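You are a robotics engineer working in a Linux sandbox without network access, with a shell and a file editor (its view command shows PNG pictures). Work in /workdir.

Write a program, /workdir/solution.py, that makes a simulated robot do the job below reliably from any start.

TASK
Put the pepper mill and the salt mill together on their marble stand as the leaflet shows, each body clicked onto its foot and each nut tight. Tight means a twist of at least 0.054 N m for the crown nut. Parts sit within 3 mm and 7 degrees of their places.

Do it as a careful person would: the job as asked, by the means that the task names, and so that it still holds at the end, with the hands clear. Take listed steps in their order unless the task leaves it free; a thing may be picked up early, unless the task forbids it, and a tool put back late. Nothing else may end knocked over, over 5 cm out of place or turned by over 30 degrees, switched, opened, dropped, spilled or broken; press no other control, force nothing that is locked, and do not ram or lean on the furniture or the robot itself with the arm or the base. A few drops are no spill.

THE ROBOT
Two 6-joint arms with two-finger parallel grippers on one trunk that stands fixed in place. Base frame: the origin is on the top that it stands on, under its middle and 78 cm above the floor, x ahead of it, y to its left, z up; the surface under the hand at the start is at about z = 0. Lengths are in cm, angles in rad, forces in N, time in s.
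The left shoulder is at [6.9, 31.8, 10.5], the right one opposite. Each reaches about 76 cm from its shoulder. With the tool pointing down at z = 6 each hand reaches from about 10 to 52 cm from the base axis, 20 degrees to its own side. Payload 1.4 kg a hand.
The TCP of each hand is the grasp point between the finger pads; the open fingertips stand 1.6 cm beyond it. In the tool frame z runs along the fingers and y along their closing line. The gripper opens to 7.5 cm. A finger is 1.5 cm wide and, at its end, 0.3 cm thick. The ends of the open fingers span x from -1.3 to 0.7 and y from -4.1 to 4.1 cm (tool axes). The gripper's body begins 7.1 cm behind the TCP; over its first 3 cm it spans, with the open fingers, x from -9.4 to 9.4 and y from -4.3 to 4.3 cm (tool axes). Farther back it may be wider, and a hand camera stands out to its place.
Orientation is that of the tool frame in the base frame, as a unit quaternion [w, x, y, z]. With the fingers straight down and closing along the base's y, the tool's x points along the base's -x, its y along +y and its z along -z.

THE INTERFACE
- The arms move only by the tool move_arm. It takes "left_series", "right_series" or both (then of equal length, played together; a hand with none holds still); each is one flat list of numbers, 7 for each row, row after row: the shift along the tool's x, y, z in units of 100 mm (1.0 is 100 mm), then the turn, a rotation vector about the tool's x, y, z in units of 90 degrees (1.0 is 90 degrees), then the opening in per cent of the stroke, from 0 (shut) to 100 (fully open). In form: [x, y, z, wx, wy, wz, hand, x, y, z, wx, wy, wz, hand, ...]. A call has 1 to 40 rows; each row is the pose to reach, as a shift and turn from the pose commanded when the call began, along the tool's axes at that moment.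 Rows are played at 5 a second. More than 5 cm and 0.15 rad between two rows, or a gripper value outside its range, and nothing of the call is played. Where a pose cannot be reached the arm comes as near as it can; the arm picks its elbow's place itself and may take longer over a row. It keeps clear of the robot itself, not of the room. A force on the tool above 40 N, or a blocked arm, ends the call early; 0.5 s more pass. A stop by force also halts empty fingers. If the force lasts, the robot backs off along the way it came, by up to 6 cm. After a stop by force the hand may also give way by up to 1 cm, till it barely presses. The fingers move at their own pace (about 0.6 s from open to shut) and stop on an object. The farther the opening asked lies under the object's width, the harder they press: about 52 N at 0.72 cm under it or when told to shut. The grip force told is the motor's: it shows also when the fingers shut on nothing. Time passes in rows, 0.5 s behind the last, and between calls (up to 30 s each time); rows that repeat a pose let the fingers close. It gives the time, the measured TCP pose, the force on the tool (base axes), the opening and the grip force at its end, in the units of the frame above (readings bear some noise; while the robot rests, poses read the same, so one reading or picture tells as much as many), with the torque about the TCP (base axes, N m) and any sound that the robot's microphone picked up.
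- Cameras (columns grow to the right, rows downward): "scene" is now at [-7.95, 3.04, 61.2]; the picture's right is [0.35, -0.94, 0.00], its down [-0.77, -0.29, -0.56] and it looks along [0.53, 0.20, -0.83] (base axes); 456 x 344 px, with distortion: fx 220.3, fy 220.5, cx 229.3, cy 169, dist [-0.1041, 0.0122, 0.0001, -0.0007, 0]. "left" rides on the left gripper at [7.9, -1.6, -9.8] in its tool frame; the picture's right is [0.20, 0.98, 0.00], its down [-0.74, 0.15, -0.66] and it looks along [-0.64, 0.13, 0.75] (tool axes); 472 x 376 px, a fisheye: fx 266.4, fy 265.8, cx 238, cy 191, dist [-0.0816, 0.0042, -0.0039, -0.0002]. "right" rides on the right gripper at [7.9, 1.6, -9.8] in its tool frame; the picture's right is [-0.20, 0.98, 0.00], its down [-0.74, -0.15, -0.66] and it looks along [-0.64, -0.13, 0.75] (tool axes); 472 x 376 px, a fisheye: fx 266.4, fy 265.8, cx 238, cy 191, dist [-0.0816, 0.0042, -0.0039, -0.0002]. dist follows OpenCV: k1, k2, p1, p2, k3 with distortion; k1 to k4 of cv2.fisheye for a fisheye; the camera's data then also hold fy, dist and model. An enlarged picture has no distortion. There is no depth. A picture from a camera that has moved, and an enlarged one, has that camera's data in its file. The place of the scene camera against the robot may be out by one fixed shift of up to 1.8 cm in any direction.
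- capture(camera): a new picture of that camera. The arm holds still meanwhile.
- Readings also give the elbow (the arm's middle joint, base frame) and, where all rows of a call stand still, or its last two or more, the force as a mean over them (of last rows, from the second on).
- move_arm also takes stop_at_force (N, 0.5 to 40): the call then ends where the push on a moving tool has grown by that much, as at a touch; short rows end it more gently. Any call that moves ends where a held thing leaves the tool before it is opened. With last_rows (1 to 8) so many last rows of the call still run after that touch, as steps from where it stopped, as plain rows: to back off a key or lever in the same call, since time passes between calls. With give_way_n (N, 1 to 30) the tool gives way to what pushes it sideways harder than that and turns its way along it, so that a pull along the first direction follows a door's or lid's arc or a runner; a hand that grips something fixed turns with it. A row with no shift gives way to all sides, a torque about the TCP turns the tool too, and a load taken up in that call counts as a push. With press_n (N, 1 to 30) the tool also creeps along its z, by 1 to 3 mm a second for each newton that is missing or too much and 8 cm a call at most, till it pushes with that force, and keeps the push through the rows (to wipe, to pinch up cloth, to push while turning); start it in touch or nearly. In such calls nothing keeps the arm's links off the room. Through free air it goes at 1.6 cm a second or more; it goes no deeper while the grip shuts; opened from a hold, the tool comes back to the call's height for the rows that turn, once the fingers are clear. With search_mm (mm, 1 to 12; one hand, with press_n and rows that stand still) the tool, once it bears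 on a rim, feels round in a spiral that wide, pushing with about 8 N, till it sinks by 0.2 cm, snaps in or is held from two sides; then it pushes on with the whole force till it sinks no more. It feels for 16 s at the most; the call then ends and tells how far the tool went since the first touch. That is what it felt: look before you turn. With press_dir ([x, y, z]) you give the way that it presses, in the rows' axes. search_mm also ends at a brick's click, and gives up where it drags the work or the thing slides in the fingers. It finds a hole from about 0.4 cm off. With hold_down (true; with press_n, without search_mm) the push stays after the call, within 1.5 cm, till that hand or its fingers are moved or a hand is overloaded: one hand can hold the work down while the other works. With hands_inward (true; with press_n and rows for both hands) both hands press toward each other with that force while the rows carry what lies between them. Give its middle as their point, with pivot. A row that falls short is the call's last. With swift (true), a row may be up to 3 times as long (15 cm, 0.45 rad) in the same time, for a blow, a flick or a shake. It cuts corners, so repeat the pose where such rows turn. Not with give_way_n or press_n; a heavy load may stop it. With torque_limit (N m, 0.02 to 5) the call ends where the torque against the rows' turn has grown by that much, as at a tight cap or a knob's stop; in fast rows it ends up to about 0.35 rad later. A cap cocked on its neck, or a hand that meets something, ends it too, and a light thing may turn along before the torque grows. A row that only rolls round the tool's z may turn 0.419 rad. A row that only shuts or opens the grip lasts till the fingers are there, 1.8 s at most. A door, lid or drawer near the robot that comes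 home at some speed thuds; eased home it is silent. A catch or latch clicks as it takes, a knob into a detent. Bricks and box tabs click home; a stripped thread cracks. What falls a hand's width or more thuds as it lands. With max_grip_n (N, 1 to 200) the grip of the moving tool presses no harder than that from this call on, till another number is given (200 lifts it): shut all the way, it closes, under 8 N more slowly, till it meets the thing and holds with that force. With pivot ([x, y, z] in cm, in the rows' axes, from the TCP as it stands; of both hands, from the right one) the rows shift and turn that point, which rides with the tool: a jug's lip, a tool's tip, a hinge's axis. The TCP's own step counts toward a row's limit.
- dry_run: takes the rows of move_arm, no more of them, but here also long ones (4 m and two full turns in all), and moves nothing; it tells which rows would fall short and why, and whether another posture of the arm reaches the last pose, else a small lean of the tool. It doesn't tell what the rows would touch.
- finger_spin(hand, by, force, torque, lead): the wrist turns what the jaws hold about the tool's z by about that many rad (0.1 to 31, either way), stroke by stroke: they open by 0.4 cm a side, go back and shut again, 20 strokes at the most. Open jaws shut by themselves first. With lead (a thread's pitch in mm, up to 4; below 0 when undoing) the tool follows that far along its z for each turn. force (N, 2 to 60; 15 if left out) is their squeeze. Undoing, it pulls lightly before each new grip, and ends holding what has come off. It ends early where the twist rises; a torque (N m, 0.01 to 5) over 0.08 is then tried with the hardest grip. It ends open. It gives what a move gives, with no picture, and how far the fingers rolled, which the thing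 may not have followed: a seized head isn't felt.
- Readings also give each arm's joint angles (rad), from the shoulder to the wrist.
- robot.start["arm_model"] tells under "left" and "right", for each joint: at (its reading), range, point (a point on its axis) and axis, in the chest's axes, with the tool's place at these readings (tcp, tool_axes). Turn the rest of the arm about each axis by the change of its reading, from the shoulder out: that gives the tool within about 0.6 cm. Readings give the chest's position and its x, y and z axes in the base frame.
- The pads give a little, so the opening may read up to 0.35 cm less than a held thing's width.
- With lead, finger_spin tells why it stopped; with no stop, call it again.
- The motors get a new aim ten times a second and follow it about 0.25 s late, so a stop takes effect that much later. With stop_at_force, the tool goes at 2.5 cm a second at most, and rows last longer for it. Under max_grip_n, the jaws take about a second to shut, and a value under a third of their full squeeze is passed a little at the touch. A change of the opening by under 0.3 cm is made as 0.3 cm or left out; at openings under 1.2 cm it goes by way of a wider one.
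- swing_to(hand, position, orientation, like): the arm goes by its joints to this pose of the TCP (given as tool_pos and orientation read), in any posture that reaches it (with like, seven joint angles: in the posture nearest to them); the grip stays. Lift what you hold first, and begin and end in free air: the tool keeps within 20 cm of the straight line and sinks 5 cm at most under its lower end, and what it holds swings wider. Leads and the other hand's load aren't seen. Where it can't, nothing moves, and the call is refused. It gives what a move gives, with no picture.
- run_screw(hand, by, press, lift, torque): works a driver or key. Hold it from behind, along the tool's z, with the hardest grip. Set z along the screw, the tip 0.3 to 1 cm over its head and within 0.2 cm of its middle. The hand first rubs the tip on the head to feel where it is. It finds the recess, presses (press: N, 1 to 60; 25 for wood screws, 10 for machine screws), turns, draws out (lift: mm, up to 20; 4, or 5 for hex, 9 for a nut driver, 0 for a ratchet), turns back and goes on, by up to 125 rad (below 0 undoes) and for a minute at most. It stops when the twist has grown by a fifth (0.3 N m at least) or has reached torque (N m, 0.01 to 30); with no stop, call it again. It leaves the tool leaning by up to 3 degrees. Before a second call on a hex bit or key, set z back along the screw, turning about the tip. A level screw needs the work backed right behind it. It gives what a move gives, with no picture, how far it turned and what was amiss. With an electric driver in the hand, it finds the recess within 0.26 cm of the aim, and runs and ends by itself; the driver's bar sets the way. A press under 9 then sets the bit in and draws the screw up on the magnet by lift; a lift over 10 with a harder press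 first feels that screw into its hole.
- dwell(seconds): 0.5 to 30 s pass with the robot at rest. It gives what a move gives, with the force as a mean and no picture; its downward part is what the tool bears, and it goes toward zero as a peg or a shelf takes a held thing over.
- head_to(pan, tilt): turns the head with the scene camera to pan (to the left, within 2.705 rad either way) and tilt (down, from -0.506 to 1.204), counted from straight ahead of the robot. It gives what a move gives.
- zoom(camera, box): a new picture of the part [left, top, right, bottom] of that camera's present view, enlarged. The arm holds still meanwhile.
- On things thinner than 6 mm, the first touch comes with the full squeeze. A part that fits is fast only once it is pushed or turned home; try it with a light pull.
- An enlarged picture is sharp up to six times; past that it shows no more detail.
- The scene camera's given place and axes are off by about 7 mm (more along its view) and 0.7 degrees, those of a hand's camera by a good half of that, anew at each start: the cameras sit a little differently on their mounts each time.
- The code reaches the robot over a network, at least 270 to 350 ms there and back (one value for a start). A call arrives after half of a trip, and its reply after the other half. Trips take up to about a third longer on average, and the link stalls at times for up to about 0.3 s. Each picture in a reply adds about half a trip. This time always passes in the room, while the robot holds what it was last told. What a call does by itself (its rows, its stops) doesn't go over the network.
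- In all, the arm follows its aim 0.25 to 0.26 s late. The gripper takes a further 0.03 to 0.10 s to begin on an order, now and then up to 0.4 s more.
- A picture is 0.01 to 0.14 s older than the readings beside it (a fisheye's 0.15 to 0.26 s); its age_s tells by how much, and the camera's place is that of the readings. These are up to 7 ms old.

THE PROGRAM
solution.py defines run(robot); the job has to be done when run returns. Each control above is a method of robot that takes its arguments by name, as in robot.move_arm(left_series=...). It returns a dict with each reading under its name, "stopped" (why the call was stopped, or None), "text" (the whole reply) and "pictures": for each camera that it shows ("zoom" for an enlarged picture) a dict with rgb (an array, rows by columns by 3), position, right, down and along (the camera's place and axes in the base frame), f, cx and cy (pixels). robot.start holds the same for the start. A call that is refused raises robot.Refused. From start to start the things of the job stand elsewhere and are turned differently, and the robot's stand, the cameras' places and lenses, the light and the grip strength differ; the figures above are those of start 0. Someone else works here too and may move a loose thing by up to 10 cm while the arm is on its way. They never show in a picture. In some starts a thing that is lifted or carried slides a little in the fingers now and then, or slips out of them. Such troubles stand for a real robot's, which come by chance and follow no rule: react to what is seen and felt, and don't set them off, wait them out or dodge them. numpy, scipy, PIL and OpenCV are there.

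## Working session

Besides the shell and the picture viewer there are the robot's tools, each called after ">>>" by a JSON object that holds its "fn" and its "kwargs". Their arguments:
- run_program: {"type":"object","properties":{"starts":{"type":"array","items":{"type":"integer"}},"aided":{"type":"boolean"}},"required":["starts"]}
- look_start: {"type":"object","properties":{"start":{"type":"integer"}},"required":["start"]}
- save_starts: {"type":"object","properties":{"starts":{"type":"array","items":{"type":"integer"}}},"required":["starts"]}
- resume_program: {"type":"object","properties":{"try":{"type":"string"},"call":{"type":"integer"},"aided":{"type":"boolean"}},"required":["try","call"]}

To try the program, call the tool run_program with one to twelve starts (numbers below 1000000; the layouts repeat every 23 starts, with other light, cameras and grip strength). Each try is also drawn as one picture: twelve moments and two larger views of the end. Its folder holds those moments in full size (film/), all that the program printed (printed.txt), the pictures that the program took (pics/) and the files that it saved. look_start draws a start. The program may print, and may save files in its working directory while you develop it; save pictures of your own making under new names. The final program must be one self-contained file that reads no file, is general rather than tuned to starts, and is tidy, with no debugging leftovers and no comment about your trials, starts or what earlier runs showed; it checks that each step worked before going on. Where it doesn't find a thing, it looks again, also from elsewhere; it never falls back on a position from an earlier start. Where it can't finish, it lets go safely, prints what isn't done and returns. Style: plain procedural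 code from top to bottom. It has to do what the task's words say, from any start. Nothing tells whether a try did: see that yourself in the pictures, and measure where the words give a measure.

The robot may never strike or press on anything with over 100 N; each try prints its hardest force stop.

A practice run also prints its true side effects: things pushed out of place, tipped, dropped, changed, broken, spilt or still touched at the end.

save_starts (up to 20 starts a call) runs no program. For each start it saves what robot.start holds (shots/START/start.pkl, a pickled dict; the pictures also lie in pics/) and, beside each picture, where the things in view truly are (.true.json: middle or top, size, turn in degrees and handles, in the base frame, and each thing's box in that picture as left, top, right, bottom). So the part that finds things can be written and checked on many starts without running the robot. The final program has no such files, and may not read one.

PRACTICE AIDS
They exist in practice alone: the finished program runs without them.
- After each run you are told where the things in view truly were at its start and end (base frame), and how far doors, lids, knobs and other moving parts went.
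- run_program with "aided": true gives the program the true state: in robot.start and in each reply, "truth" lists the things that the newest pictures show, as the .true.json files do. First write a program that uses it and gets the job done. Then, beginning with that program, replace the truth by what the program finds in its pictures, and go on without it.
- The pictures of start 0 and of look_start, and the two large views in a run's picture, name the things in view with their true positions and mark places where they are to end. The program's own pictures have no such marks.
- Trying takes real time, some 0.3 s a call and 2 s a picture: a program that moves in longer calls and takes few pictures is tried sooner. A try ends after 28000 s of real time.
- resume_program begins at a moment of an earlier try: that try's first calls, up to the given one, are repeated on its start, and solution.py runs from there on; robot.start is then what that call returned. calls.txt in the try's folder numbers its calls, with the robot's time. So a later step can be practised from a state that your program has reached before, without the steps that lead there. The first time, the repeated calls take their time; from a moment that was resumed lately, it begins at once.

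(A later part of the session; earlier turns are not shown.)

```bash
cd /workdir; cat src/4_survey.py src/5_parts.py
```

```text
# ---------------------------------------------------------------- calibration

WIDE = (0.8, 0.65, 0.5, 0.4, 0.27, 0.2, 0.13)


def bearing(point):
    out = point - S.arm.points[0]
    return np.arctan2(out[1], out[0])


def lookout(heading, distance=17, z=25, tilt=27 * DEG):
    """A pose above everything on the table, looking outward from the arm's base."""
    base = S.arm.points[0]
    return (np.array([base[0] + distance * np.cos(heading), base[1] + distance * np.sin(heading), z]),
            tool_axes(heading, tilt))


def rise_from_start():
    """Go straight up, then draw the hand in and to the left, out of the scene camera's view."""
    reset_aim()
    P, R = tool_pose()
    heading = bearing(P)
    move((P + UP * max(0, 14.5 - P[2]), R), (np.r_[P[:2], 25], tool_axes(heading, 30 * DEG)), lookout(heading))
    glide(*lookout(60 * DEG))


def calibrate_mount():
    """Find where the hand camera sits, from the outline of the open fingers."""
    for _ in range(3):
        P, R = tool_pose()
        cam = look(P + np.array([(0, -4.2, 1), (0, 4.2, 1), (-2, 0, -3)]) @ R.T, 1.5)
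        fingers = thing('fingers', P, R, width=S.width)
        for reach, depth in ((1.4, 1.6), (0.3, 0.6)):
            snap([cam], fingers, (), reach, ray_axes(cam, P), depth)
        refine([cam], [fingers], [slack([fingers], P, 0.5)])
        S.mount.pos = S.mount.pos - R.T @ (fingers.pos - P)
        if fingers.support > 0.62:
            return
        glide(*lookout(bearing(P) - 25 * DEG))
    raise Trouble('the fingers were not seen clearly')


def stand_pattern(grain):
    """The stand from above with some board round it, as logarithms of red/green and green/blue."""
    x, y = np.meshgrid(*[np.arange(-half - 1.4, half + 1.41, grain / 4) for half in STAND_HALF], indexing='ij')
    pattern = np.tile(np.float32([.15, .65]), x.shape + (1,))
    pattern[(np.abs(x) < STAND_HALF[0]) & (np.abs(y) < STAND_HALF[1])] = .05, .1
    for mill, colour in (('pepper', (.55, .35)), ('salt', (-.9, -.15))):
        aside = np.abs(y - SEAT_Y[mill])
        label = (np.abs(x - LABEL_X) < LABEL_HALF[0]) & (aside < LABEL_HALF[1])
        pattern[label | (np.abs(np.hypot(x, aside) - 2.77) < 0.2)] = colour
    return cv2.resize(pattern, None, fx=0.25, fy=0.25, interpolation=cv2.INTER_AREA)


def stand_guesses(cam, middle, grain=0.4):
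    """For each turn of the stand, the place where its colours match best; the likeliest first."""
    colours = np.log(cam.rgb.astype(np.float32) + 15)
    colours, pattern = colours[..., :2] - colours[..., 1:], stand_pattern(grain)
    u = np.arange(-52, 52, grain)
    plane, guesses = np.stack(np.meshgrid(u, u, [0], indexing='ij'), -1)[:, :, 0], []
    for yaw in np.arange(0, 360, 6) * DEG:
        places = middle + plane @ rot(UP * yaw).T
        pixels = project(cam, places)
        above = sample(colours, pixels) * in_frame(cam, pixels)[..., None]
        scores = cv2.matchTemplate(above, pattern, cv2.TM_CCOEFF_NORMED)
        corner = np.unravel_index(scores.argmax(), scores.shape)
        guesses.append((scores.max(), thing('stand', places[tuple(corner + np.array(pattern.shape[:2]) // 2)],
                                            rot(UP * yaw))))
    return sorted(guesses, key=lambda guess: -guess[0])


def fit_stand(cam, guess, reach):
    """The stand as a picture shows it, with the covariance of its pose; None if it is not seen clearly."""
    plain = hues(cam)
    for turn in sorted(box(*[(0, -5, 5)] * 3), key=np.linalg.norm)[:11]:
        stand = thing('stand', guess.pos, rot(turn * DEG) @ guess.R)
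        loose = [slack([stand], stand.pos, 2.0, 0.1)]
        snap([plain], stand, things(), reach, ray_axes(cam, stand.pos), 0.6 * reach)
        refine([plain], [stand], loose, things(), WIDE)
        stand.spread = refine([cam], [stand], loose, things(), (0.13, 0.1, 0.05))
        if stand.support > 0.85:
            return stand
    return None


def find_stand(z):
    """Search the scene camera's view for the stand, whose top is at z. Returns it and a close picture of it."""
    lens = S.lens['scene']
    ahead = lens.pos + lens.R[:, 2] * (z - lens.pos[2]) / lens.R[2, 2]
    for heading in (None, 100 * DEG, -20 * DEG):
        if heading:
            glide(*lookout(heading))
        for _, stand in stand_guesses(look(ahead, 42, 'scene'), ahead)[:2]:
            close = look(stand.pos, 10.5, 'scene')
            plain = hues(close)
            snap([plain], stand, things(), 1.5)
            for cam, widths in ((plain, WIDE), (close, WIDE[-2:])):
                refine([cam], [stand], [slack([stand], stand.pos, 1.0, [.01, .01, .1])], things(), widths)
            if stand.support > 0.65:
                pos = close.pos + (stand.pos - close.pos) * (z - close.pos[2]) / (stand.pos - close.pos)[2]
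                return thing('stand', pos, rot(UP * yaw_of(stand))), close
    raise Trouble('the marble stand was not found')


def sight_stand(q, cam, reach):
    """Measure the hand camera's pose against the stand and refit the arm's errors. Tells whether that worked."""
    cam.pos, cam.R = hand_camera_pose(q)
    stand = fit_stand(cam, S.stand, reach)
    if stand:
        whiten = np.linalg.inv(np.linalg.cholesky(stand.spread + np.diag([.07] * 3 + [.004] * 3) ** 2))
        S.sights.append((q, (stand.pos - cam.pos) @ cam.R, cam.R.T @ stand.R, whiten))
        fit_errors()
    return bool(stand)


def fit_errors():
    def misses(x):
        errors, pos, R = x[:-4] * ERROR_SPREAD, x[-4:-1], rot(UP * x[-1])
        out = [x[:-4], [(pos[2] - BLOCK_THICK - STAND_THICK) / 0.5]]
        for q, seen_pos, seen_R, whiten in S.sights:
            eye, axes = hand_camera_pose(q, errors)
            out.append(whiten @ np.r_[eye + axes @ seen_pos - pos, rotvec(axes @ seen_R @ R.T)])
        return np.concatenate(out)

    x = np.r_[S.errors / ERROR_SPREAD, S.stand.pos, yaw_of(S.stand)]
    miss = misses(x)
    J = np.array([(misses(x + 1e-3 * e) - miss) / 1e-3 for e in np.eye(len(x))]).T
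    for step in range(8):
        weight = 1 / np.sqrt(1 + (miss / 2) ** 2 * (step > 1))
        x = x - np.linalg.solve(J.T @ (J * weight[:, None]), J.T @ (weight * miss))
        miss = misses(x)
    S.errors, S.stand.pos, S.stand.R = x[:-4] * ERROR_SPREAD, x[-4:-1], rot(UP * x[-1])


def calibrate_arm():
    """Look at the stand from several postures, the low ones last."""
    S.sights, unclear = [], []
    for turn, side, back, z, tilt in ((0, 0, 13, 25, 27), (40, 0, 6, 22, 30), (0, 8, 9, 23, 38), (-40, 0, 6, 22, 30),
                                      (0, -7, 9, 22, 20), (25, 0, 7, 14, 8), (-20, 0, 6, 14, 38), (0, 0, 3, 22, 22)):
        heading = bearing(S.stand.pos) + turn * DEG
        P = S.stand.pos + rot(UP * heading) @ [-back, side, 0]
        move((np.r_[P[:2], z], tool_axes(heading, tilt * DEG)))
        reach = 4.0 if len(S.sights) < 1 else 2.5 if len(S.sights) < 3 else 1.5
        cam = look(S.stand.pos + box((-4.6, 4.6), (-9, 9), [0]) @ S.stand.R.T, 0.5 + reach)
        if not sight_stand(S.q, cam, reach):
            unclear.append((S.q, cam))
    for q, cam in unclear:
        sight_stand(q, cam, 1.0)
    if len(S.sights) < 5:
        raise Trouble('the stand was not seen well enough to calibrate the arm')


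def calibrate_scene(cam, seen):
    """Correct the scene camera's pose by a picture in which the stand, now known, was seen elsewhere."""
    turn = S.stand.R @ seen.R.T
    cam.pos, cam.R = S.stand.pos + turn @ (cam.pos - seen.pos), turn @ cam.R
    refine([cam], [S.stand], [slack([cam], S.stand.pos, 1.0, 0.014)], (), WIDE[3:])
    S.lens['scene'].pos, S.lens['scene'].R = cam.pos, cam.R


def get_ready(robot):
    S.robot, S.parts, S.holders, S.held = robot, {}, [], None
    learn_arm(robot.start)
    S.lens = {camera: camera_of(robot.start['pictures'][camera]) for camera in ('left', 'scene')}
    P, R = chain(S.q)[:2]
    S.mount = thing('mount', (S.lens['left'].pos - P) @ R, R.T @ S.lens['left'].R)
    rise_from_start()
    calibrate_mount()
    seen, picture = find_stand(BLOCK_THICK + STAND_THICK)
    S.stand = copy(seen)
    glide(*lookout(30 * DEG))
    calibrate_arm()
    calibrate_scene(picture, seen)


# ---------------------------------------------------------------- finding the parts

def colours_at(cam, X, others):
    """Logarithms of red/green, green/blue and blue at those of the points that the camera sees."""
    X = X[in_frame(cam, project(cam, X)) & ~hidden_by_hand(cam, X)]
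    for other in others:
        X = X[~hidden_by_turned(other, X, cam.pos)]
    if not len(X):
        return np.zeros((0, 3))
    r, g, b = np.log(sample(cam.rgb, project(cam, X)[None])[0] + 8.0).T
    return np.c_[r - g, g - b, b]


def circle(part, r, h, count=24):
    angle = np.arange(count) * 2 * np.pi / count
    return on_axis(part, h) + r * np.c_[np.cos(angle), np.sin(angle)] @ part.R[:, :2].T


def is_board(colours):
    return (np.abs(colours[:, :2] - S.board_colour) < [0.14, 0.22]).all(1)


def appearance(cams, part, others):
    """How much of the ground round a part is board, and the part's colour against that ground."""
    ground, colours = [], []
    r, h = {'shaft': (0.6, 2.2), 'ring': (1.45, 1.9)}.get(part.kind, (0.7 * radius(part.kind), 0.6 * height(part.kind)))
    for cam in cams:
        around = colours_at(cam, circle(part, footprint(part.kind) + 0.6, 0), others + [part])
        on_board = is_board(around)
        own = colours_at(cam, circle(part, r, h), others)
        ground += list(on_board)
        if len(own) > 8 and on_board.sum() > 2:
            colours.append(np.median(own, axis=0) - np.median(around[on_board], axis=0))
    return (np.mean(ground), np.median(colours, axis=0)) if colours else (0.0, np.zeros(3))


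def mills_for(kind, colour):
    """The mills that a part of this colour may belong to."""
    wood = ['salt'] if colour[0] < -0.4 else ['pepper'] if colour[0] > 0.17 and colour[1] > 0.05 else []
    if kind in WOODEN:
        return wood
    if wood or colour[1] > (0.08 if kind == 'ring' else -0.08):
        return []
    if kind in ('ring', 'shaft'):
        return ['salt' if colour[2] > 0.2 else 'pepper']
    return list(MILLS)


def footprint(kind):
    return radius('holder' if kind == 'shaft' else kind)


def with_holder(part):
    """A part on the board together with what it stands in."""
    if part.kind != 'shaft':
        return [part]
    return [part, thing('holder', np.r_[on_axis(part, 1.2)[:2], board_z()])]


def seen_score(cams, part, others, shifts, grain):
    """Match of a part's outline in all pictures that show it, for each shift."""
    total, views = np.zeros(len(shifts)), 0.6
    centres = on_axis(part, min(height(part.kind) / 2, 2)) + shifts
    for cam in cams:
        seen = in_frame(cam, project(cam, centres), 8) & ~hidden_by_hand(cam, centres)
        for other in others:
            seen &= ~hidden_by_turned(other, centres, cam.pos)
        if seen.any():
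            edges = np.vstack([outline(cam, piece, with_holder(part), 3, False) for piece in with_holder(part)])
            edges = edges[edges[:, 2] < board_z() + 5] if part.kind == 'shaft' else edges
            total = total + seen * match(cam, edges, shifts, grain)
            views = views + seen
    return total / views


def has_room(pos, kind, others):
    on_stand = np.abs((pos - S.stand.pos) @ S.stand.R)[..., :2] < np.add(STAND_HALF, footprint(kind) - 0.6)
    free = ~on_stand.all(-1)
    for other in others:
        free = free & (flat_distance(pos, other.pos) > footprint(kind) + footprint(other.kind) - 0.6)
    return free


def candidates(cams, tiles, kind, others):
    """Places on the board that look like this kind of part, the likeliest first."""
    grain = 0.2 if radius(kind) < 1.2 else 0.3
    shifts, found = grid(3, grain), []
    for tile in tiles:
        scores = seen_score(cams, thing(kind, tile), [], shifts, grain) * has_room(tile + shifts, kind, others)
        for _ in range(3):
            best = scores.argmax()
            found.append((scores[best], tile + shifts[best]))
            scores[flat_distance(shifts, shifts[best]) < 1.5] = 0
    parts = []
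    for score, pos in sorted(found, key=lambda f: -f[0]):
        if score < 0.12 or len(parts) > 9:
            break
        part = thing(kind, pos)
        ground, part.colour = appearance(cams, part, others)
        if ground > 0.45 and mills_for(kind, part.colour):
            shifts = grid(0.6, 0.1)
            scores = seen_score(cams, part, others, shifts, 0.15)
            part.pos, part.score = pos + shifts[scores.argmax()], scores.max() * min(1, ground / 0.7)
            parts.append(part)
    return sorted(parts, key=lambda p: -p.score)


def find_lean(cams, shaft, others, reach):
    """Turn a shaft about its lower end to where its rod is seen."""
    leans, pivot = grid(reach, reach / 14), on_axis(shaft, 1.0)
    scores = np.zeros(len(leans))
    for cam in cams:
        edges = outline(cam, shaft, others, 2)
        for h in np.arange(4, 14, 1.5):
            piece = edges[np.abs((edges[:, :3] - shaft.pos) @ shaft.R[:, 2] - h) < 0.75]
            scores += match(cam, piece, leans * (h - 1), max(0.08, reach / 14 * h))
    best = leans[(scores * (1 - 0.1 * (leans ** 2).sum(1) / reach ** 2)).argmax()]
    shaft.R = swing(shaft.R[:, 2], unit(shaft.R[:, 2] + best)) @ shaft.R
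    shaft.pos = pivot - shaft.R[:, 2]


def study_shaft(shaft):
    """Look at a shaft from two sides, since it may lean in its holder."""
    holder, cams = shaft.holder, []
    for turn in np.array([-30, 30]) * np.sign(bearing(shaft.pos) - bearing(tool_pose()[0])) * DEG:
        heading = bearing(shaft.pos) + turn
        glide(*raised(shaft.pos + rot(UP * heading) @ [-9, 0, 0], tool_axes(heading, 23 * DEG), 23))
        cam = look([shaft.pos, on_axis(shaft, 14)], 3.5)
        cam.pos = cam.pos - best_shift([cam], [holder, thing('cone', shaft.pos)], things(shaft), 1.8, cam.R)[0]
        cams.append(cam)
    find_lean(cams, shaft, things(), 0.28)
    refine(cams, [shaft, holder], [slack([shaft], on_axis(shaft, 1), 0.05, [.05, .05, 0]),
                                   *[slack([cam], shaft.pos, 0.2) for cam in cams]], things(), WIDE[3:])


def things(but=None):
    """Everything that stands on the board or the stand."""
    return [t for t in [*S.parts.values(), *S.holders] if t is not but and t is not S.held]


def follow_stand():
    """If the stand is no longer where it was, find it again."""
    travel(*lookout(bearing(S.stand.pos) + 60 * DEG))
    cam, stand = look(S.stand.pos, 10.5, 'scene'), copy(S.stand)
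    refine([cam], [stand], [slack([stand], stand.pos, 0.1)], things())
    if stand.support < 0.4:
        S.stand = find_stand(S.stand.pos[2])[0]
        for part in S.parts.values():
            if part.fitted:
                suppose_at(part, LEVEL[part.kind])


def board_tiles(cams):
    """The middles of those 6 cm squares within reach that show some of the board."""
    before = S.stand.pos + box((-6, -7, -8), range(-8, 9), [-STAND_THICK]) @ S.stand.R.T
    S.board_colour = np.median(np.vstack([colours_at(cam, before, things()) for cam in cams]), axis=0)[:2]
    tiles = []
    for tile in np.r_[S.stand.pos[:2], board_z()] + grid(42, 6):
        colours = np.vstack([colours_at(cam, tile + grid(4, 1), ()) for cam in cams])
        if 12 < flat_distance(tile, S.arm.points[0]) < 54 and is_board(colours).sum() > 0.12 * len(colours):
            tiles.append(tile)
    return tiles


def survey(attempt):
    """Look over the whole board, from other places at each attempt, and find the parts that are still loose."""
    S.parts = {key: part for key, part in S.parts.items() if part.fitted}
    S.holders = [part.holder for part in S.parts.values() if part.kind == 'shaft']
    cams = []
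    for turn in np.arange(-48, 61, 18) + (0, 9, -5, 4, -9, 6)[attempt]:
        glide(*lookout(bearing(S.stand.pos) + turn * DEG, 16, 22.5, 21 * DEG))
        eye, axes = hand_camera_pose()
        cams.append(look(eye + axes @ [0, -4, 30], 15))
    tiles = board_tiles(cams)
    for kind in ('body', 'foot', 'head', 'ring', 'shaft', 'spring', 'nut'):
        if all((mill, kind) in S.parts for mill in MILLS):
            continue
        for part in candidates(cams, tiles, kind, things()):
            mills = [mill for mill in mills_for(kind, part.colour) if (mill, kind) not in S.parts]
            if mills and has_room(part.pos, kind, things()):
                part.mill, part.fitted, part.clicked, part.fitting = mills[0], False, False, None
                S.parts[part.mill, kind] = part
                if kind == 'shaft':
                    part.holder = with_holder(part)[1]
                    S.holders.append(part.holder)
    S.area = half_spaces(np.array([t.pos[:2] for t in things()] + [S.stand.pos[:2] + k for k in np.eye(2)]))
    for shaft in [part for part in S.parts.values() if part.kind == 'shaft' and not part.fitted]:
        study_shaft(shaft)
```

```bash
cd /workdir; cat src/6_moves.py src/7_pick.py
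```

```text
# ---------------------------------------------------------------- moving among the parts

def surface(part):
    """Points on a turned part, about 0.8 cm apart."""
    profile = PROFILE[part.kind]
    section = np.vstack([np.linspace(a, b, int(np.linalg.norm(b - a) / 0.8) + 1, endpoint=False)
                         for a, b in zip(profile, np.roll(profile, -1, 0))])
    return np.vstack([circle(part, r, h, int(8 * r) + 3) for r, h in section])


def obstacles(*but):
    top = S.stand.pos + box(np.linspace(-4.6, 4.6, 10), np.linspace(-9, 9, 19), [0]) @ S.stand.R.T
    return np.vstack([top] + [surface(t) for t in things() if not any(t is b for b in but)])


def slide_room(part):
    """A long part may slide down between the fingers without falling out of them."""
    return 0.9 if height(part.kind) > 5 else 0.0


def clearance(poses, opening, cloud, held=None):
    """Least distance of the hand and what it holds from the cloud of points and from the board."""
    pieces = hand_pieces(opening)
    rear = np.vstack(pieces[4:])
    if held is not None:
        inside, ends = thing(held.kind, *held.hold), (-slide_room(held), height(held.kind))
        pieces.append(np.vstack([circle(inside, radius(held.kind), h, 10) for h in ends]))
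    pieces, gap = [half_spaces(piece) for piece in pieces], np.inf
    for P, R in poses:
        X = (cloud[flat_distance(cloud, P) < 20] - P) @ R
        gap = min([gap, (rear @ R[2]).min() + P[2] - board_z()]
                  + [(X @ planes[:, :3].T + planes[:, 3]).max(1).min(initial=np.inf) for planes in pieces])
    return gap


def raised(P, R, z):
    """The pose lifted to at least z, and leaning outward as far as the arm needs to reach it."""
    if z <= P[2]:
        return P, R
    P, turn = np.r_[P[:2], z], rotvec(tool_axes(bearing(P), 54 * DEG) @ R.T)
    for share in np.linspace(0, 1, 11):
        if joint_room(posture_for(P, rot(turn * share) @ R)) > 0.04:
            return P, rot(turn * share) @ R
    raise Trouble('a pose is out of reach')


def travel(P, R, opening=None):
    """Go up, across and down to a pose, at the lowest height that clears everything."""
    S.drift = np.zeros(3)
    ends, cloud, best = [S.q, reachable_posture(P, R)], obstacles(), (-np.inf, None)
    opening = S.opening if opening is None else opening
    width = S.width if S.held else max(opening, S.width)
    needed = min(1.8, clearance([tool_pose(q) for q in ends], width, cloud, S.held) - 0.1)
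    for z in np.arange(min(tool_pose()[0][2], P[2]), 33, 1.5):
        try:
            rise, fall = ([q] + postures_along(q, [raised(*tool_pose(q), z)], 3.2) for q in ends)
        except Trouble:
            continue
        postures = rise[1:] + postures_between(rise[-1], fall[-1]) + fall[-2::-1]
        if min(map(joint_room, postures)) < -0.03:
            continue
        gap = clearance([tool_pose(q) for q in postures], width, cloud, S.held)
        best = max(best, (gap, postures), key=lambda b: b[0])
        if gap >= needed:
            break
    if best[0] < min(needed, 0.5):
        raise Trouble('there is no free way for the hand')
    play(aims_along(best[1]), [opening] * len(best[1]))


def shoulder_arc(about):
    """How the point `about` (tool frame) moves for each rad of the shoulder."""
    P, R = chain(S.q)[:2]
    return jacobian(S.q, P + R @ about)[:3, 1]


def miss_below(goal, about):
    """By how much the shoulder's arc would carry the point `about` past the goal."""
    P, R = tool_pose()
    miss, arc = goal - P - R @ about, shoulder_arc(about)
    return (miss - arc * miss[2] / arc[2])[:2]


def trim(goal, about, tolerance):
    """Aim the shoulder's arc at the goal. The wrist is rocked less and less, which overcomes its friction."""
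    bias = np.array([-.0035, -.002, 0])
    for _ in range(2):
        miss = miss_below(goal, about)
        P, R = chain(S.q)[:2]
        J, arc = jacobian(S.q, P + R @ about)[:, 3:], shoulder_arc(about)
        A = np.vstack([J[:2] - np.outer(arc[:2] / arc[2], J[2]), 2.5 * J[3:]])
        wrist = S.q[3:] + np.linalg.lstsq(A, np.r_[miss, 0, 0, 0], rcond=None)[0]
        play([np.r_[(S.q - DROOP)[:3], wrist + bias + swing_size * FRICTION[3:]]
              for swing_size in np.repeat([1.4, -1.3, 1.15, -1.0, 0.85, -0.6, 0], 2)[:-1]])
        if np.linalg.norm(miss_below(goal, about)) < tolerance:
            return
        bias += 0.5 * (wrist - S.q[3:])


def dip(depth, about):
    """Lower the hand by the shoulder alone; friction holds the other joints."""
    turn, rest = -depth / shoulder_arc(about)[2], S.q - DROOP
    count = int(abs(depth) / 0.2) + 2
    play([rest + np.eye(6)[1] * (turn * u + np.sign(turn) * FRICTION[1]) for u in np.linspace(0, 1, count)])


def pushing(force, about):
    """The change of aim that makes the point `about` push with this force (N)."""
    P, R = chain(S.q)[:2]
    return jacobian(S.q, P + R @ about)[:3].T @ force / 100 / STIFFNESS


# ---------------------------------------------------------------- picking up

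# Height of the fingertips on the part, its width there, opening to come with, squeeze (N), tilts (degrees).
GRIP = {
    'foot': SimpleNamespace(h=0.65, width=5.0, opening=6.8, force=35, tilts=(18, 24, 30)),
    'shaft': SimpleNamespace(h=7.0, width=0.6, opening=4.0, force=25, tilts=(35, 40)),
    'ring': SimpleNamespace(h=1.6, width=3.2, opening=5.0, force=35, tilts=(42, 39)),
    'spring': SimpleNamespace(h=1.6, width=1.16, opening=3.0, force=22, tilts=(36, 40)),
    'body': SimpleNamespace(h=3.4, width=4.5, opening=7.0, force=45, tilts=(32, 36)),
    'head': SimpleNamespace(h=0.8, width=5.05, opening=7.0, force=35, tilts=(25, 30)),
    'nut': SimpleNamespace(h=0.4, width=1.68, opening=3.4, force=25, tilts=(24, 28)),
}


def grasp_pose(part, heading, tilt):
    R = swing(UP, part.R[:, 2]) @ tool_axes(heading, tilt)
    return on_axis(part, GRIP[part.kind].h) - R @ TIP, R


def hover_pose(part, heading, tilt):
    """Just above the part, or just before a shaft."""
    P, R = grasp_pose(part, heading, tilt)
    if part.kind == 'shaft':
        return P + rot(UP * heading) @ [-3.5, 0, 2.5], R
    return P + UP * (height(part.kind) - GRIP[part.kind].h + 1.3), R


def overhang(P, R):
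    """How far the hand stands out over the surroundings, beyond the area of the parts."""
    palm = P + box((-9.5, 1.3), (-5.5, 5.5), [-7]) @ R.T
    return max(0, (palm[:, :2] @ S.area[:, :2].T + S.area[:, 2]).max() - 5)


def share_seen(eye, part, others):
    X = circle(part, radius(part.kind), 0.3, 12)
    return 1 - np.any([X[:, 0] > np.inf] + [hidden_by_turned(other, X, eye) for other in others], axis=0).mean()


def heading_merit(mill, heading):
    """At a mill the hand should point outward, yet crosswise to the scene camera's view."""
    view = unit((seat(mill) - S.lens['scene'].pos) * [1, 1, 0])
    return 2 * min(abs(np.cross(view, rot(UP * heading)[:, 0])[2]), 0.8) - 0.8 * (heading - bearing(seat(mill))) ** 2


def plan_grasp(part):
    """The heading and tilt with the most room and a free view."""
    grip, cloud, plans = GRIP[part.kind], obstacles(part), []
    for rank, tilt in enumerate(np.array(grip.tilts) * DEG):
        for turn in np.arange(-84, 85, 12) * DEG:
            heading = bearing(part.pos) + turn
            hover, (P, R) = hover_pose(part, heading, tilt), grasp_pose(part, heading, tilt)
            poses = [hover, ((hover[0] + P) / 2, R), (P, R), (P + 3 * UP, R)]
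            room = min(joint_room(posture_for(*pose)) for pose in poses)
            if room > 0.04:
                gap = clearance(poses, grip.opening, cloud)
                view = share_seen(hover[0] + R @ S.mount.pos, part, things(part))
                merit = min(gap, 2.2) + 5 * min(room, 0.2) + view - 0.3 * (abs(turn) + rank + overhang(P, R))
                if part.kind == 'shaft':
                    merit += max(heading_merit(part.mill, heading + k) for k in np.arange(-2, 3) * np.pi / 2)
                plans.append((merit - 10 * (gap < 0.2), heading, tilt))
    if not plans or max(plans)[0] < -5:
        raise Trouble(f'there is no room to grip {name(part)}')
    return max(plans)[1:]


def sight_loose(part, reach):
    """Measure a loose part afresh with the hand camera."""
    cam = look([part.pos, on_axis(part, height(part.kind))], radius(part.kind) + 0.5 + reach)
    if part.kind == 'shaft':
        both = [part, part.holder]
        shift = best_shift([cam], both, things(), reach, np.eye(3), 0.2)[0]
        part.pos, part.holder.pos = part.pos + shift, part.holder.pos + shift
        find_lean([cam], part, things(), 0.04)
        refine([cam], both, [slack([part], on_axis(part, 1), 0.05, [.02, .02, 0]),
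                             slack(both, part.pos, [.2, .2, .1])], things())
    else:
        snap([cam], part, things(), reach, depth=reach * (0.6 if part.kind in WOODEN else 0.25))
        refine([cam], [part], [slack([part], part.pos, 0.3)], things())
    if part.support < (0.65 if part.kind == 'shaft' else 0.58):
        raise Trouble(f'{name(part)} is not where it was')


def hold(part):
    """Note where the part now sits in the hand."""
    P, R = tool_pose()
    part.hold = (part.pos - P) @ R, R.T @ part.R


def off_middle(part):
    """How far a held part seems to be from the middle of the jaws."""
    return (part.hold[0] + GRIP[part.kind].h * part.hold[1][:, 2])[1]


def gripped(part):
    return 0.6 * GRIP[part.kind].width < S.width < GRIP[part.kind].width + 0.6


def off_grip(part):
    P, R = tool_pose()
    return on_axis(part, GRIP[part.kind].h) - P - R @ TIP


def grasp(part, heading, tilt, sight):
    """Bring the open fingers round a part, guided by the function `sight`, and shut them."""
    grip = GRIP[part.kind]
    for _ in range(3):
        sight(part, 0.6)
        if np.linalg.norm(off_grip(part)) < 0.45:
            break
        move(grasp_pose(part, heading, tilt))
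    if np.linalg.norm(off_grip(part)) > 1:
        raise Trouble(f'the hand does not come to {name(part)}')
    if np.linalg.norm(miss_below(on_axis(part, grip.h), TIP)) > 0.14:
        trim(on_axis(part, grip.h), TIP, 0.14)
    if abs(off_grip(part)[2]) > 0.15:
        dip(-off_grip(part)[2], TIP)
    set_jaws(0, max_grip_n=grip.force)
    if not gripped(part):
        raise Trouble(f'{name(part)} was not gripped')
    hold(part)
    part.hold[0][1] -= off_middle(part)
    S.held = part


def pick(part):
    heading, tilt = plan_grasp(part)
    travel(*hover_pose(part, heading, tilt), GRIP[part.kind].opening)
    sight_loose(part, 2.0)
    move(hover_pose(part, heading, tilt), grasp_pose(part, heading, tilt), step=1.5)
    grasp(part, heading, tilt, sight_loose)
    P, R = tool_pose()
    part.home = part.pos, R
    move((P + 3.5 * part.R[:, 2], R), step=1.2)
```

```bash
cd /workdir; cat src/8_fit.py
```

```text
# ---------------------------------------------------------------- putting on

# Levels are heights of a part's lower end over the stand's top.
LEVEL = {'foot': 0, 'shaft': -0.8, 'ring': 0.4, 'spring': 1.9, 'body': 1.3, 'head': 8.9, 'nut': 12.2}
ROD_TOP = LEVEL['shaft'] + height('shaft')
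THREAD_START, PITCH = 12.8, 0.1
# Narrow places on a part's way down: their level, how far it goes in, and how well it must be aimed.
GATES = {
    'foot': [(0.4, 0.4, 0.13)],
    'shaft': [(0.0, 0.8, 0.1)],
    'ring': [(1.9, 0.7, 0.1)],
    'spring': [(ROD_TOP, 0.6, 0.12)],
    'body': [(1.9, 0.4, 0.14)],
    'head': [(ROD_TOP, 0.6, 0.11), (9.5, 0.6, 0.2)],
    'nut': [(ROD_TOP, ROD_TOP - THREAD_START, 0.1)],
}
# Where to feel for a gate, as (ahead, left) of where it is seen.
FEELS = [(0, 0), (0, 0), (-.15, 0), (.15, 0), (0, .13), (0, -.13), (-.28, 0), (.28, 0)]
# These would swivel between the fingertips if they were pushed and turned where they catch.
DELICATE = ('ring', 'spring', 'head')


def carried(part):
    """Update the held part's pose from the hand's."""
    P, R = tool_pose()
    part.pos, part.R = P + R @ part.hold[0], R @ part.hold[1]


def pose_holding(part, pos, R):
    """The tool pose nearest to R that has the held part upright with its lower end at pos."""
    R = swing(R @ part.hold[1][:, 2], UP) @ R
    return pos - R @ part.hold[0], R


def heading_of(R):
    return np.arctan2(-R[1, 0], -R[0, 0])


def stack(mill):
    return [part for (owner, _), part in S.parts.items() if owner == mill and part.fitted]


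def level_of(part):
    return part.pos[2] - S.stand.pos[2]


def on_mill(mill, level):
    return seat(mill) + level * UP


def suppose_at(part, level):
    part.pos, part.R = on_mill(part.mill, level), np.eye(3)


def arrival_level(part):
    return max([1.2] + [LEVEL[t.kind] + height(t.kind) for t in stack(part.mill)]) + 1.7 + slide_room(part)


def room_at(part, poses):
    """Room to the joints' limits and to everything but the part's own mill."""
    room = min(joint_room(posture_for(*pose)) for pose in poses)
    return room, clearance(poses, GRIP[part.kind].opening, obstacles(part, *stack(part.mill)))


def plan_fitting(part):
    """Tool axes for putting a part on its mill. A shaft's square peg is kept square to the stand."""
    R, plans = tool_pose()[1], []
    turns = bearing(seat(part.mill)) - heading_of(R) + np.arange(-60, 61, 10) * DEG
    if part.kind == 'shaft':
        peg = S.stand.R.T @ R @ part.hold[1][:, 0]
        turns = np.arange(-2, 3) * np.pi / 2 - np.arctan2(peg[1], peg[0])
    for turn in turns:
        poses = [pose_holding(part, on_mill(part.mill, level), rot(UP * turn) @ R)
                 for level in np.linspace(arrival_level(part), LEVEL[part.kind] + 0.5, 4)]
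        room, gap = room_at(part, poses)
        if room > 0.02 and gap > 0.2:
            merit = min(gap, 2) + 10 * min(room, 0.12) + heading_merit(part.mill, heading_of(poses[0][1]))
            plans.append((merit, poses[0][1]))
    if not plans:
        raise Trouble(f'the {part.mill} mill is out of reach')
    return max(plans, key=lambda plan: plan[0])[1]


def visible_stack(part):
    """What is on the part's mill already and can be seen, each set to its proper place."""
    fixed = [t for t in stack(part.mill) if t is not part]
    for t in fixed:
        suppose_at(t, LEVEL[t.kind])
    covered = ('ring', 'spring') if any(t.kind == 'body' for t in fixed) else ()
    return [t for t in fixed if t.kind not in covered]


def slipped(part, cams, others):
    """The likeliest poses that a part may have taken by sliding and swivelling between the fingertips."""
    grip, axes, guesses = on_axis(part, GRIP[part.kind].h), tool_pose()[1], []
    for angle in np.arange(-40, 41, 4) if part.kind == 'shaft' else np.arange(-27, 28, 9):
        turn = rot(axes[:, 1] * angle * DEG)
        guess = copy(part, pos=grip + turn @ (part.pos - grip), R=turn @ part.R)
        guess.score = snap(cams, guess, others, 1.8 if part.held else 0.4, axes[:, [0, 2, 1]])
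        guesses.append(guess)
    return sorted(guesses, key=lambda guess: -guess.score)[:2]


def locate(part, cams, reach):
    """Fit a part, its mill and the hand camera's pose to a picture from each camera. Tells whether they agree."""
    hand, scene = cams
    fixed = visible_stack(part)
    others = fixed + [t for t in things(part) if flat_distance(t.pos, seat(part.mill)) > 1]
    axes, held = tool_pose()[1], part is S.held
    # A spring's outline is ragged, so a held one is taken to be midway between the jaws.
    centred = held and part.kind == 'spring'
    swivel = np.array([.03, .1, .03]) / (3 if part.kind == 'spring' else 1)

    def fit(guess, reach):
        if centred:
            guess.score = snap(cams, guess, others, 1.3 * reach, axes[:, [0, 2, 1]])
        else:
            guess.score = snap(cams, guess, others, reach, ray_axes(hand, on_axis(guess, 1)), 1.5 * reach)
        grip = on_axis(guess, GRIP[part.kind].h)
        refine(cams, [guess] + fixed + [S.stand],
               [slack([guess], grip, [.15, .015 if centred else .15, .15], swivel, axes),
                slack([hand, guess] if held else [hand], grip, 0.2, 0.006), slack([scene], grip, 0.03),
                *[slack([t], t.pos, [.06, .06, .02], np.array([.015, .015, 0]) * (t.kind == 'shaft')) for t in fixed]],
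               others)
        return guess

    shift = best_shift([hand], fixed + [S.stand], others + [part], reach + 0.2, ray_axes(hand, part.pos))[0]
    hand.pos = hand.pos - shift
    supposed = copy(part, pos=part.pos - shift * held, held=held)
    first = fit(copy(supposed), reach)
    for rod in fixed:
        if rod.kind == 'shaft' and rod.support < 0.8 and level_of(part) > 6 and part.kind != 'nut':
            find_lean(cams, rod, others + [first], 0.1)
            fit(first, reach)
    best = first
    if first.support < 0.86:
        rivals = [fit(guess, 0.3) for guess in slipped(supposed, cams, others)]
        lead = 0.15 if part.kind == 'spring' else 0.07
        best = fit(max([first] + rivals, key=lambda guess: guess.support + lead * (guess is first)), 0.1)
    part.support, part.score = best.support, best.score
    if S.stand.support < 0.45 or part.support < (0.78 if part.kind == 'shaft' else 0.55):
        return False
    part.pos, part.R, R = best.pos, best.R, hand.R @ S.mount.R.T
    part.hold = (part.pos - hand.pos) @ R + S.mount.pos, R.T @ part.R
    if held and not centred and part.support > 0.7:
        S.mount.pos[1] -= 0.2 * np.clip(off_middle(part), -0.1, 0.1)
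    P, R = tool_pose()
    S.drift = S.drift + part.pos - P - R @ part.hold[0]
    return True


def watch(part, reach):
    """Measure a part against its mill in both cameras; if that fails, seek it farther afield."""
    if part is S.held:
        carried(part)
    below = thing('rim', on_mill(part.mill, max(0, level_of(part) - 2.2)))
    points = np.vstack([circle(part, radius(part.kind), h) for h in (0, min(height(part.kind), 9))]
                       + [circle(below, 2.9 if level_of(part) < 6 else 0.5, 0)])
    for reach in (reach, reach + 1.2):
        cams = [look(points, 0.3 + reach), look(np.vstack([points, seat(part.mill)]), reach, 'scene')]
        if locate(part, cams, reach):
            return
    raise Trouble(f'{name(part)} or its mill is not seen where it should be')


def gate_point(part, level):
    return on_axis(S.parts[part.mill, 'shaft'], height('shaft')) if level == ROD_TOP else on_mill(part.mill, level)


def lift_to(part, level, R):
    """The tool pose that has the held part straight above or below where it is, at this level."""
    return pose_holding(part, part.pos + (level - level_of(part)) * UP, R)


def line_up(part, R, level, offset, tolerance):
    """Bring the held part to just over a gate, aimed at it."""
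    for round_ in range(5):
        goal = gate_point(part, level) + offset
        miss = np.linalg.norm(miss_below(goal, part.hold[0]))
        if miss > 0.6 or not 0.35 < level_of(part) - level < 1.35 or lean(part) > 3 * DEG:
            over = max(level_of(part), arrival_level(part) if miss > 1.2 else level + 0.85)
            move(lift_to(part, over, R), pose_holding(part, goal + (over - level) * UP, R),
                 pose_holding(part, goal + 0.85 * UP, R), step=1.5)
        elif miss < tolerance + 0.015 * round_:
            return
        trim(goal, part.hold[0], tolerance)
        watch(part, 0.3)


def free_turn(part, R, most):
    """How far, up to `most`, the hand can turn about the mill with the part."""
    for turn in most * np.linspace(1, 0, 10):
        room, gap = room_at(part, [pose_holding(part, part.pos, rot(UP * turn * u) @ R) for u in (0.5, 1)])
        if room > 0.05 and gap > 0.7:
            break
    return turn


def twirl(part, R, most):
    """Turn the held part to and fro under a light push, so that it finds its way in."""
    turns = [free_turn(part, R, most), free_turn(part, R, -most), 0]
    poses = [pose_holding(part, part.pos, rot(UP * turn) @ R) for turn in turns]
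    postures = postures_along(S.q, poses, 1.0, part.hold[0])
    push = pushing(-4 * UP, part.hold[0])
    play([aim + push for aim in aims_along(postures)])


def pass_gate(part, R, level, depth, tolerance):
    """Feed the held part through a narrow place; where it catches, lift it and feel round."""
    if level_of(part) > level + 2.5:
        move(*[pose_holding(part, on_mill(part.mill, over), R) for over in (level_of(part), level + 1.1)], step=1.2)
        watch(part, 0.4)
    for attempt, feel in enumerate(FEELS):
        line_up(part, R, level, rot(UP * heading_of(R))[:, :2] @ feel, tolerance)
        for push in range(2 if part.kind in DELICATE else 3):
            if push < 2:
                dip(level_of(part) - level + depth + 0.2 + 0.2 * push, part.hold[0])
            else:
                twirl(part, R, (20 + 25 * (attempt > 0) * (part.kind == 'shaft')) * DEG)
            watch(part, 0.3)
            astray = flat_distance(part.pos, gate_point(part, level)) > 0.45 or lean(part) > 7 * DEG
            if level_of(part) < level - 0.55 * depth and not astray:
                return
            if astray or (part.kind in DELICATE and level_of(part) > level - 0.15):
                break
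        move(lift_to(part, level + 0.9, R), step=1.2)
        watch(part, 0.3)
    raise Trouble(f'{name(part)} does not go in')


def lower_spring(spring, R):
    """Lead the spring down the rod."""
    move(pose_holding(spring, on_mill(spring.mill, LEVEL['spring'] + 1.6), R), step=1.2)
    watch(spring, 0.5)
    if flat_distance(spring.pos, seat(spring.mill)) > 0.5:
        raise Trouble(f'{name(spring)} is not round the rod')


def click_home(body, R):
    """Push the body down, harder and harder, till its catch snaps."""
    rest = S.q - DROOP
    for force in (12, 24, 33, 39, 44, 48):
        if body.clicked or S.force[2] > 34:
            break
        play([rest + pushing(-force * UP, body.hold[0])] * 3)
    play([rest] * 2)
    if not body.clicked:
        raise Trouble(f'{name(body)} has not clicked')


def screw_down(nut, R):
    """Turn the nut down stroke by stroke till it is so tight that the fingers slide on it."""
    about, level, twists, hard, low = nut.hold[0].copy(), level_of(nut), [], 0, 0
    R = pose_holding(nut, nut.pos, rot(UP * (bearing(nut.pos) - heading_of(R))) @ R)[1]
    first, last = free_turn(nut, R, 57 * DEG), free_turn(nut, R, -57 * DEG)

    def sweep(q, end, drop):
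        postures, start = [q], rotvec(tool_pose(q)[1] @ R.T)[2]
        for turn in np.linspace(start, end, int(abs(end - start) / 0.135) + 2)[1:]:
            axes = rot(UP * turn) @ R
            postures.append(reachable_posture(on_mill(nut.mill, level - drop) - axes @ about, axes))
        return postures

    play(aims_along(postures_along(S.q, [pose_holding(nut, nut.pos - 0.2 * UP, rot(UP * last) @ R)], 1.0, about)))
    S.held = None
    for stroke in range(1, 46):
        back = sweep(S.q, (first + last) / 2 if hard else first, 0)
        forth = sweep(back[-1], last, 0.1)
        play([S.aim] + aims_along(back[1:] + forth), [GRIP['nut'].opening] * len(back) + [0] * len(forth))
        level = max(level - PITCH * (first - last) / (2 * np.pi), LEVEL['nut'] - 0.1)
        twists.append(abs(S.aim - S.q)[5] * STIFFNESS[5])
        # The fingers roll off a nut that no longer turns.
        rolled_off = not gripped(nut)
        hard = hard + 1 if rolled_off or S.torque[2] > 0.115 or twists[-1] > np.median(twists) + 0.07 else 0
        say('stroke', stroke, hard, round(twists[-1], 3), S.width, S.squeeze, S.torque, S.force)
        if rolled_off:
            set_jaws(GRIP['nut'].opening)
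        if stroke % 5 == 0 or hard > 1 or rolled_off:
            watch(nut, 0.4 if rolled_off else 0.3)
            level = level_of(nut)
        low += level < LEVEL['nut'] + 0.12
        if level < LEVEL['nut'] + 0.25 and (hard > 1 or low > 10):
            return
        if stroke > 9 and level > THREAD_START - 0.05:
            break
    raise Trouble(f'{name(nut)} does not come tight')


def backed_off(P, R):
    return raised(P - 3.5 * R[:, 2] * [1, 1, 0], R, P[2] - 3.5 * R[2, 2])


def let_go(part):
    S.held = None
    set_jaws(min(GRIP[part.kind].width + 1.4, FULL_OPENING))
    move(backed_off(*tool_pose()), step=1.5)


def sits(part):
    """Look whether a part that was let go is in its place."""
    suppose_at(part, LEVEL[part.kind])
    watch(part, 0.4)
    sunk = abs(level_of(part) - LEVEL[part.kind]) < {'spring': 0.45, 'nut': 0.33}.get(part.kind, 0.22)
    return sunk and flat_distance(part.pos, seat(part.mill)) < 0.33 and lean(part) < 5 * DEG


def over_mill(part):
    return flat_distance(part.pos, seat(part.mill)) < 2


def made_fast(part):
    """Whether a part can no longer be lifted off its mill."""
    return part.clicked or (part.kind == 'nut' and over_mill(part) and level_of(part) < THREAD_START - 0.1)


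def put_on(part):
    """Bring the held part into its place, let it go and check it."""
    carried(part)
    R, gates = tool_pose()[1], GATES[part.kind][-1:]
    if not over_mill(part) or level_of(part) > ROD_TOP:
        R, gates = plan_fitting(part), GATES[part.kind]
        travel(*pose_holding(part, on_mill(part.mill, arrival_level(part)), R))
    part.fitting = heading_of(R)
    watch(part, 0.8)
    for gate in [] if made_fast(part) else gates:
        pass_gate(part, R, *gate)
    {'spring': lower_spring, 'body': click_home, 'nut': screw_down}.get(part.kind, lambda *_: None)(part, R)
    let_go(part)
    if not sits(part):
        raise Trouble(f'{name(part)} does not sit in its place')
    suppose_at(part, LEVEL[part.kind])
    part.fitted = True


# ---------------------------------------------------------------- the job

def take_off():
    """Lift the held part clear of its mill."""
    carried(S.held)
    if over_mill(S.held):
        move(lift_to(S.held, arrival_level(S.held), tool_pose()[1]), step=1.2)
        carried(S.held)


def set_back(part):
    """Stand the held part where it came from."""
    P, R = pose_holding(part, *part.home)
    travel(P + 3.5 * UP, R)
    move((P, R), step=0.7)
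    carried(part)
    let_go(part)


def draw_back(keep):
    """Get the hand clear of everything; it keeps what it holds, or else stands it on the board."""
    if S.held and not made_fast(S.held):
        take_off()
        if not keep:
            set_back(S.held)
    elif S.opening == 0:
        S.held = None
        set_jaws(min(S.width + 1.4, FULL_OPENING))
    travel(*lookout(bearing(tool_pose()[0])))


def take_again(part):
    """Grip a part that was left on its mill unfinished."""
    heading, tilt, part.fitting = part.fitting, GRIP[part.kind].tilts[0] * DEG, None
    suppose_at(part, LEVEL[part.kind])
    travel(*backed_off(*grasp_pose(part, heading, tilt)), GRIP[part.kind].opening)
    watch(part, 0.8)
    move(grasp_pose(part, heading, tilt), step=1.5)
    grasp(part, heading, tilt, watch)


def fetch(mill, kind, attempt):
    """Get a part into the hand, from wherever it is."""
    part = S.parts.get((mill, kind))
    if part and part.fitting is not None and over_mill(part):
        return take_again(part)
    if attempt or not part:
        survey(attempt)
    if (mill, kind) not in S.parts:
        raise Trouble(f'the {mill} {kind} was not found')
    pick(S.parts[mill, kind])


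def install(mill, kind):
    for attempt in range(6):
        try:
            if attempt:
                draw_back(keep=attempt % 3)
                follow_stand()
            if not S.held:
                fetch(mill, kind, attempt)
            return put_on(S.held)
        except (Trouble, S.robot.Refused) as trouble:
            print(f'{trouble}; trying again')
    raise Trouble(f'the {mill} {kind} could not be fitted')


def run(robot):
    steps = [(mill, kind) for kind in LEVEL for mill in MILLS]
    try:
        get_ready(robot)
        while steps:
            install(*steps[0])
            steps.pop(0)
        print('Both mills are assembled.')
    except (Trouble, robot.Refused) as trouble:
        print(f'Stopped: {trouble}. Not done:', ', '.join(' '.join(step) for step in steps))
    try:
        if S.parts:
            draw_back(keep=False)
    except (Trouble, robot.Refused) as trouble:
        print(f'The hand could not be drawn back: {trouble}.')
```

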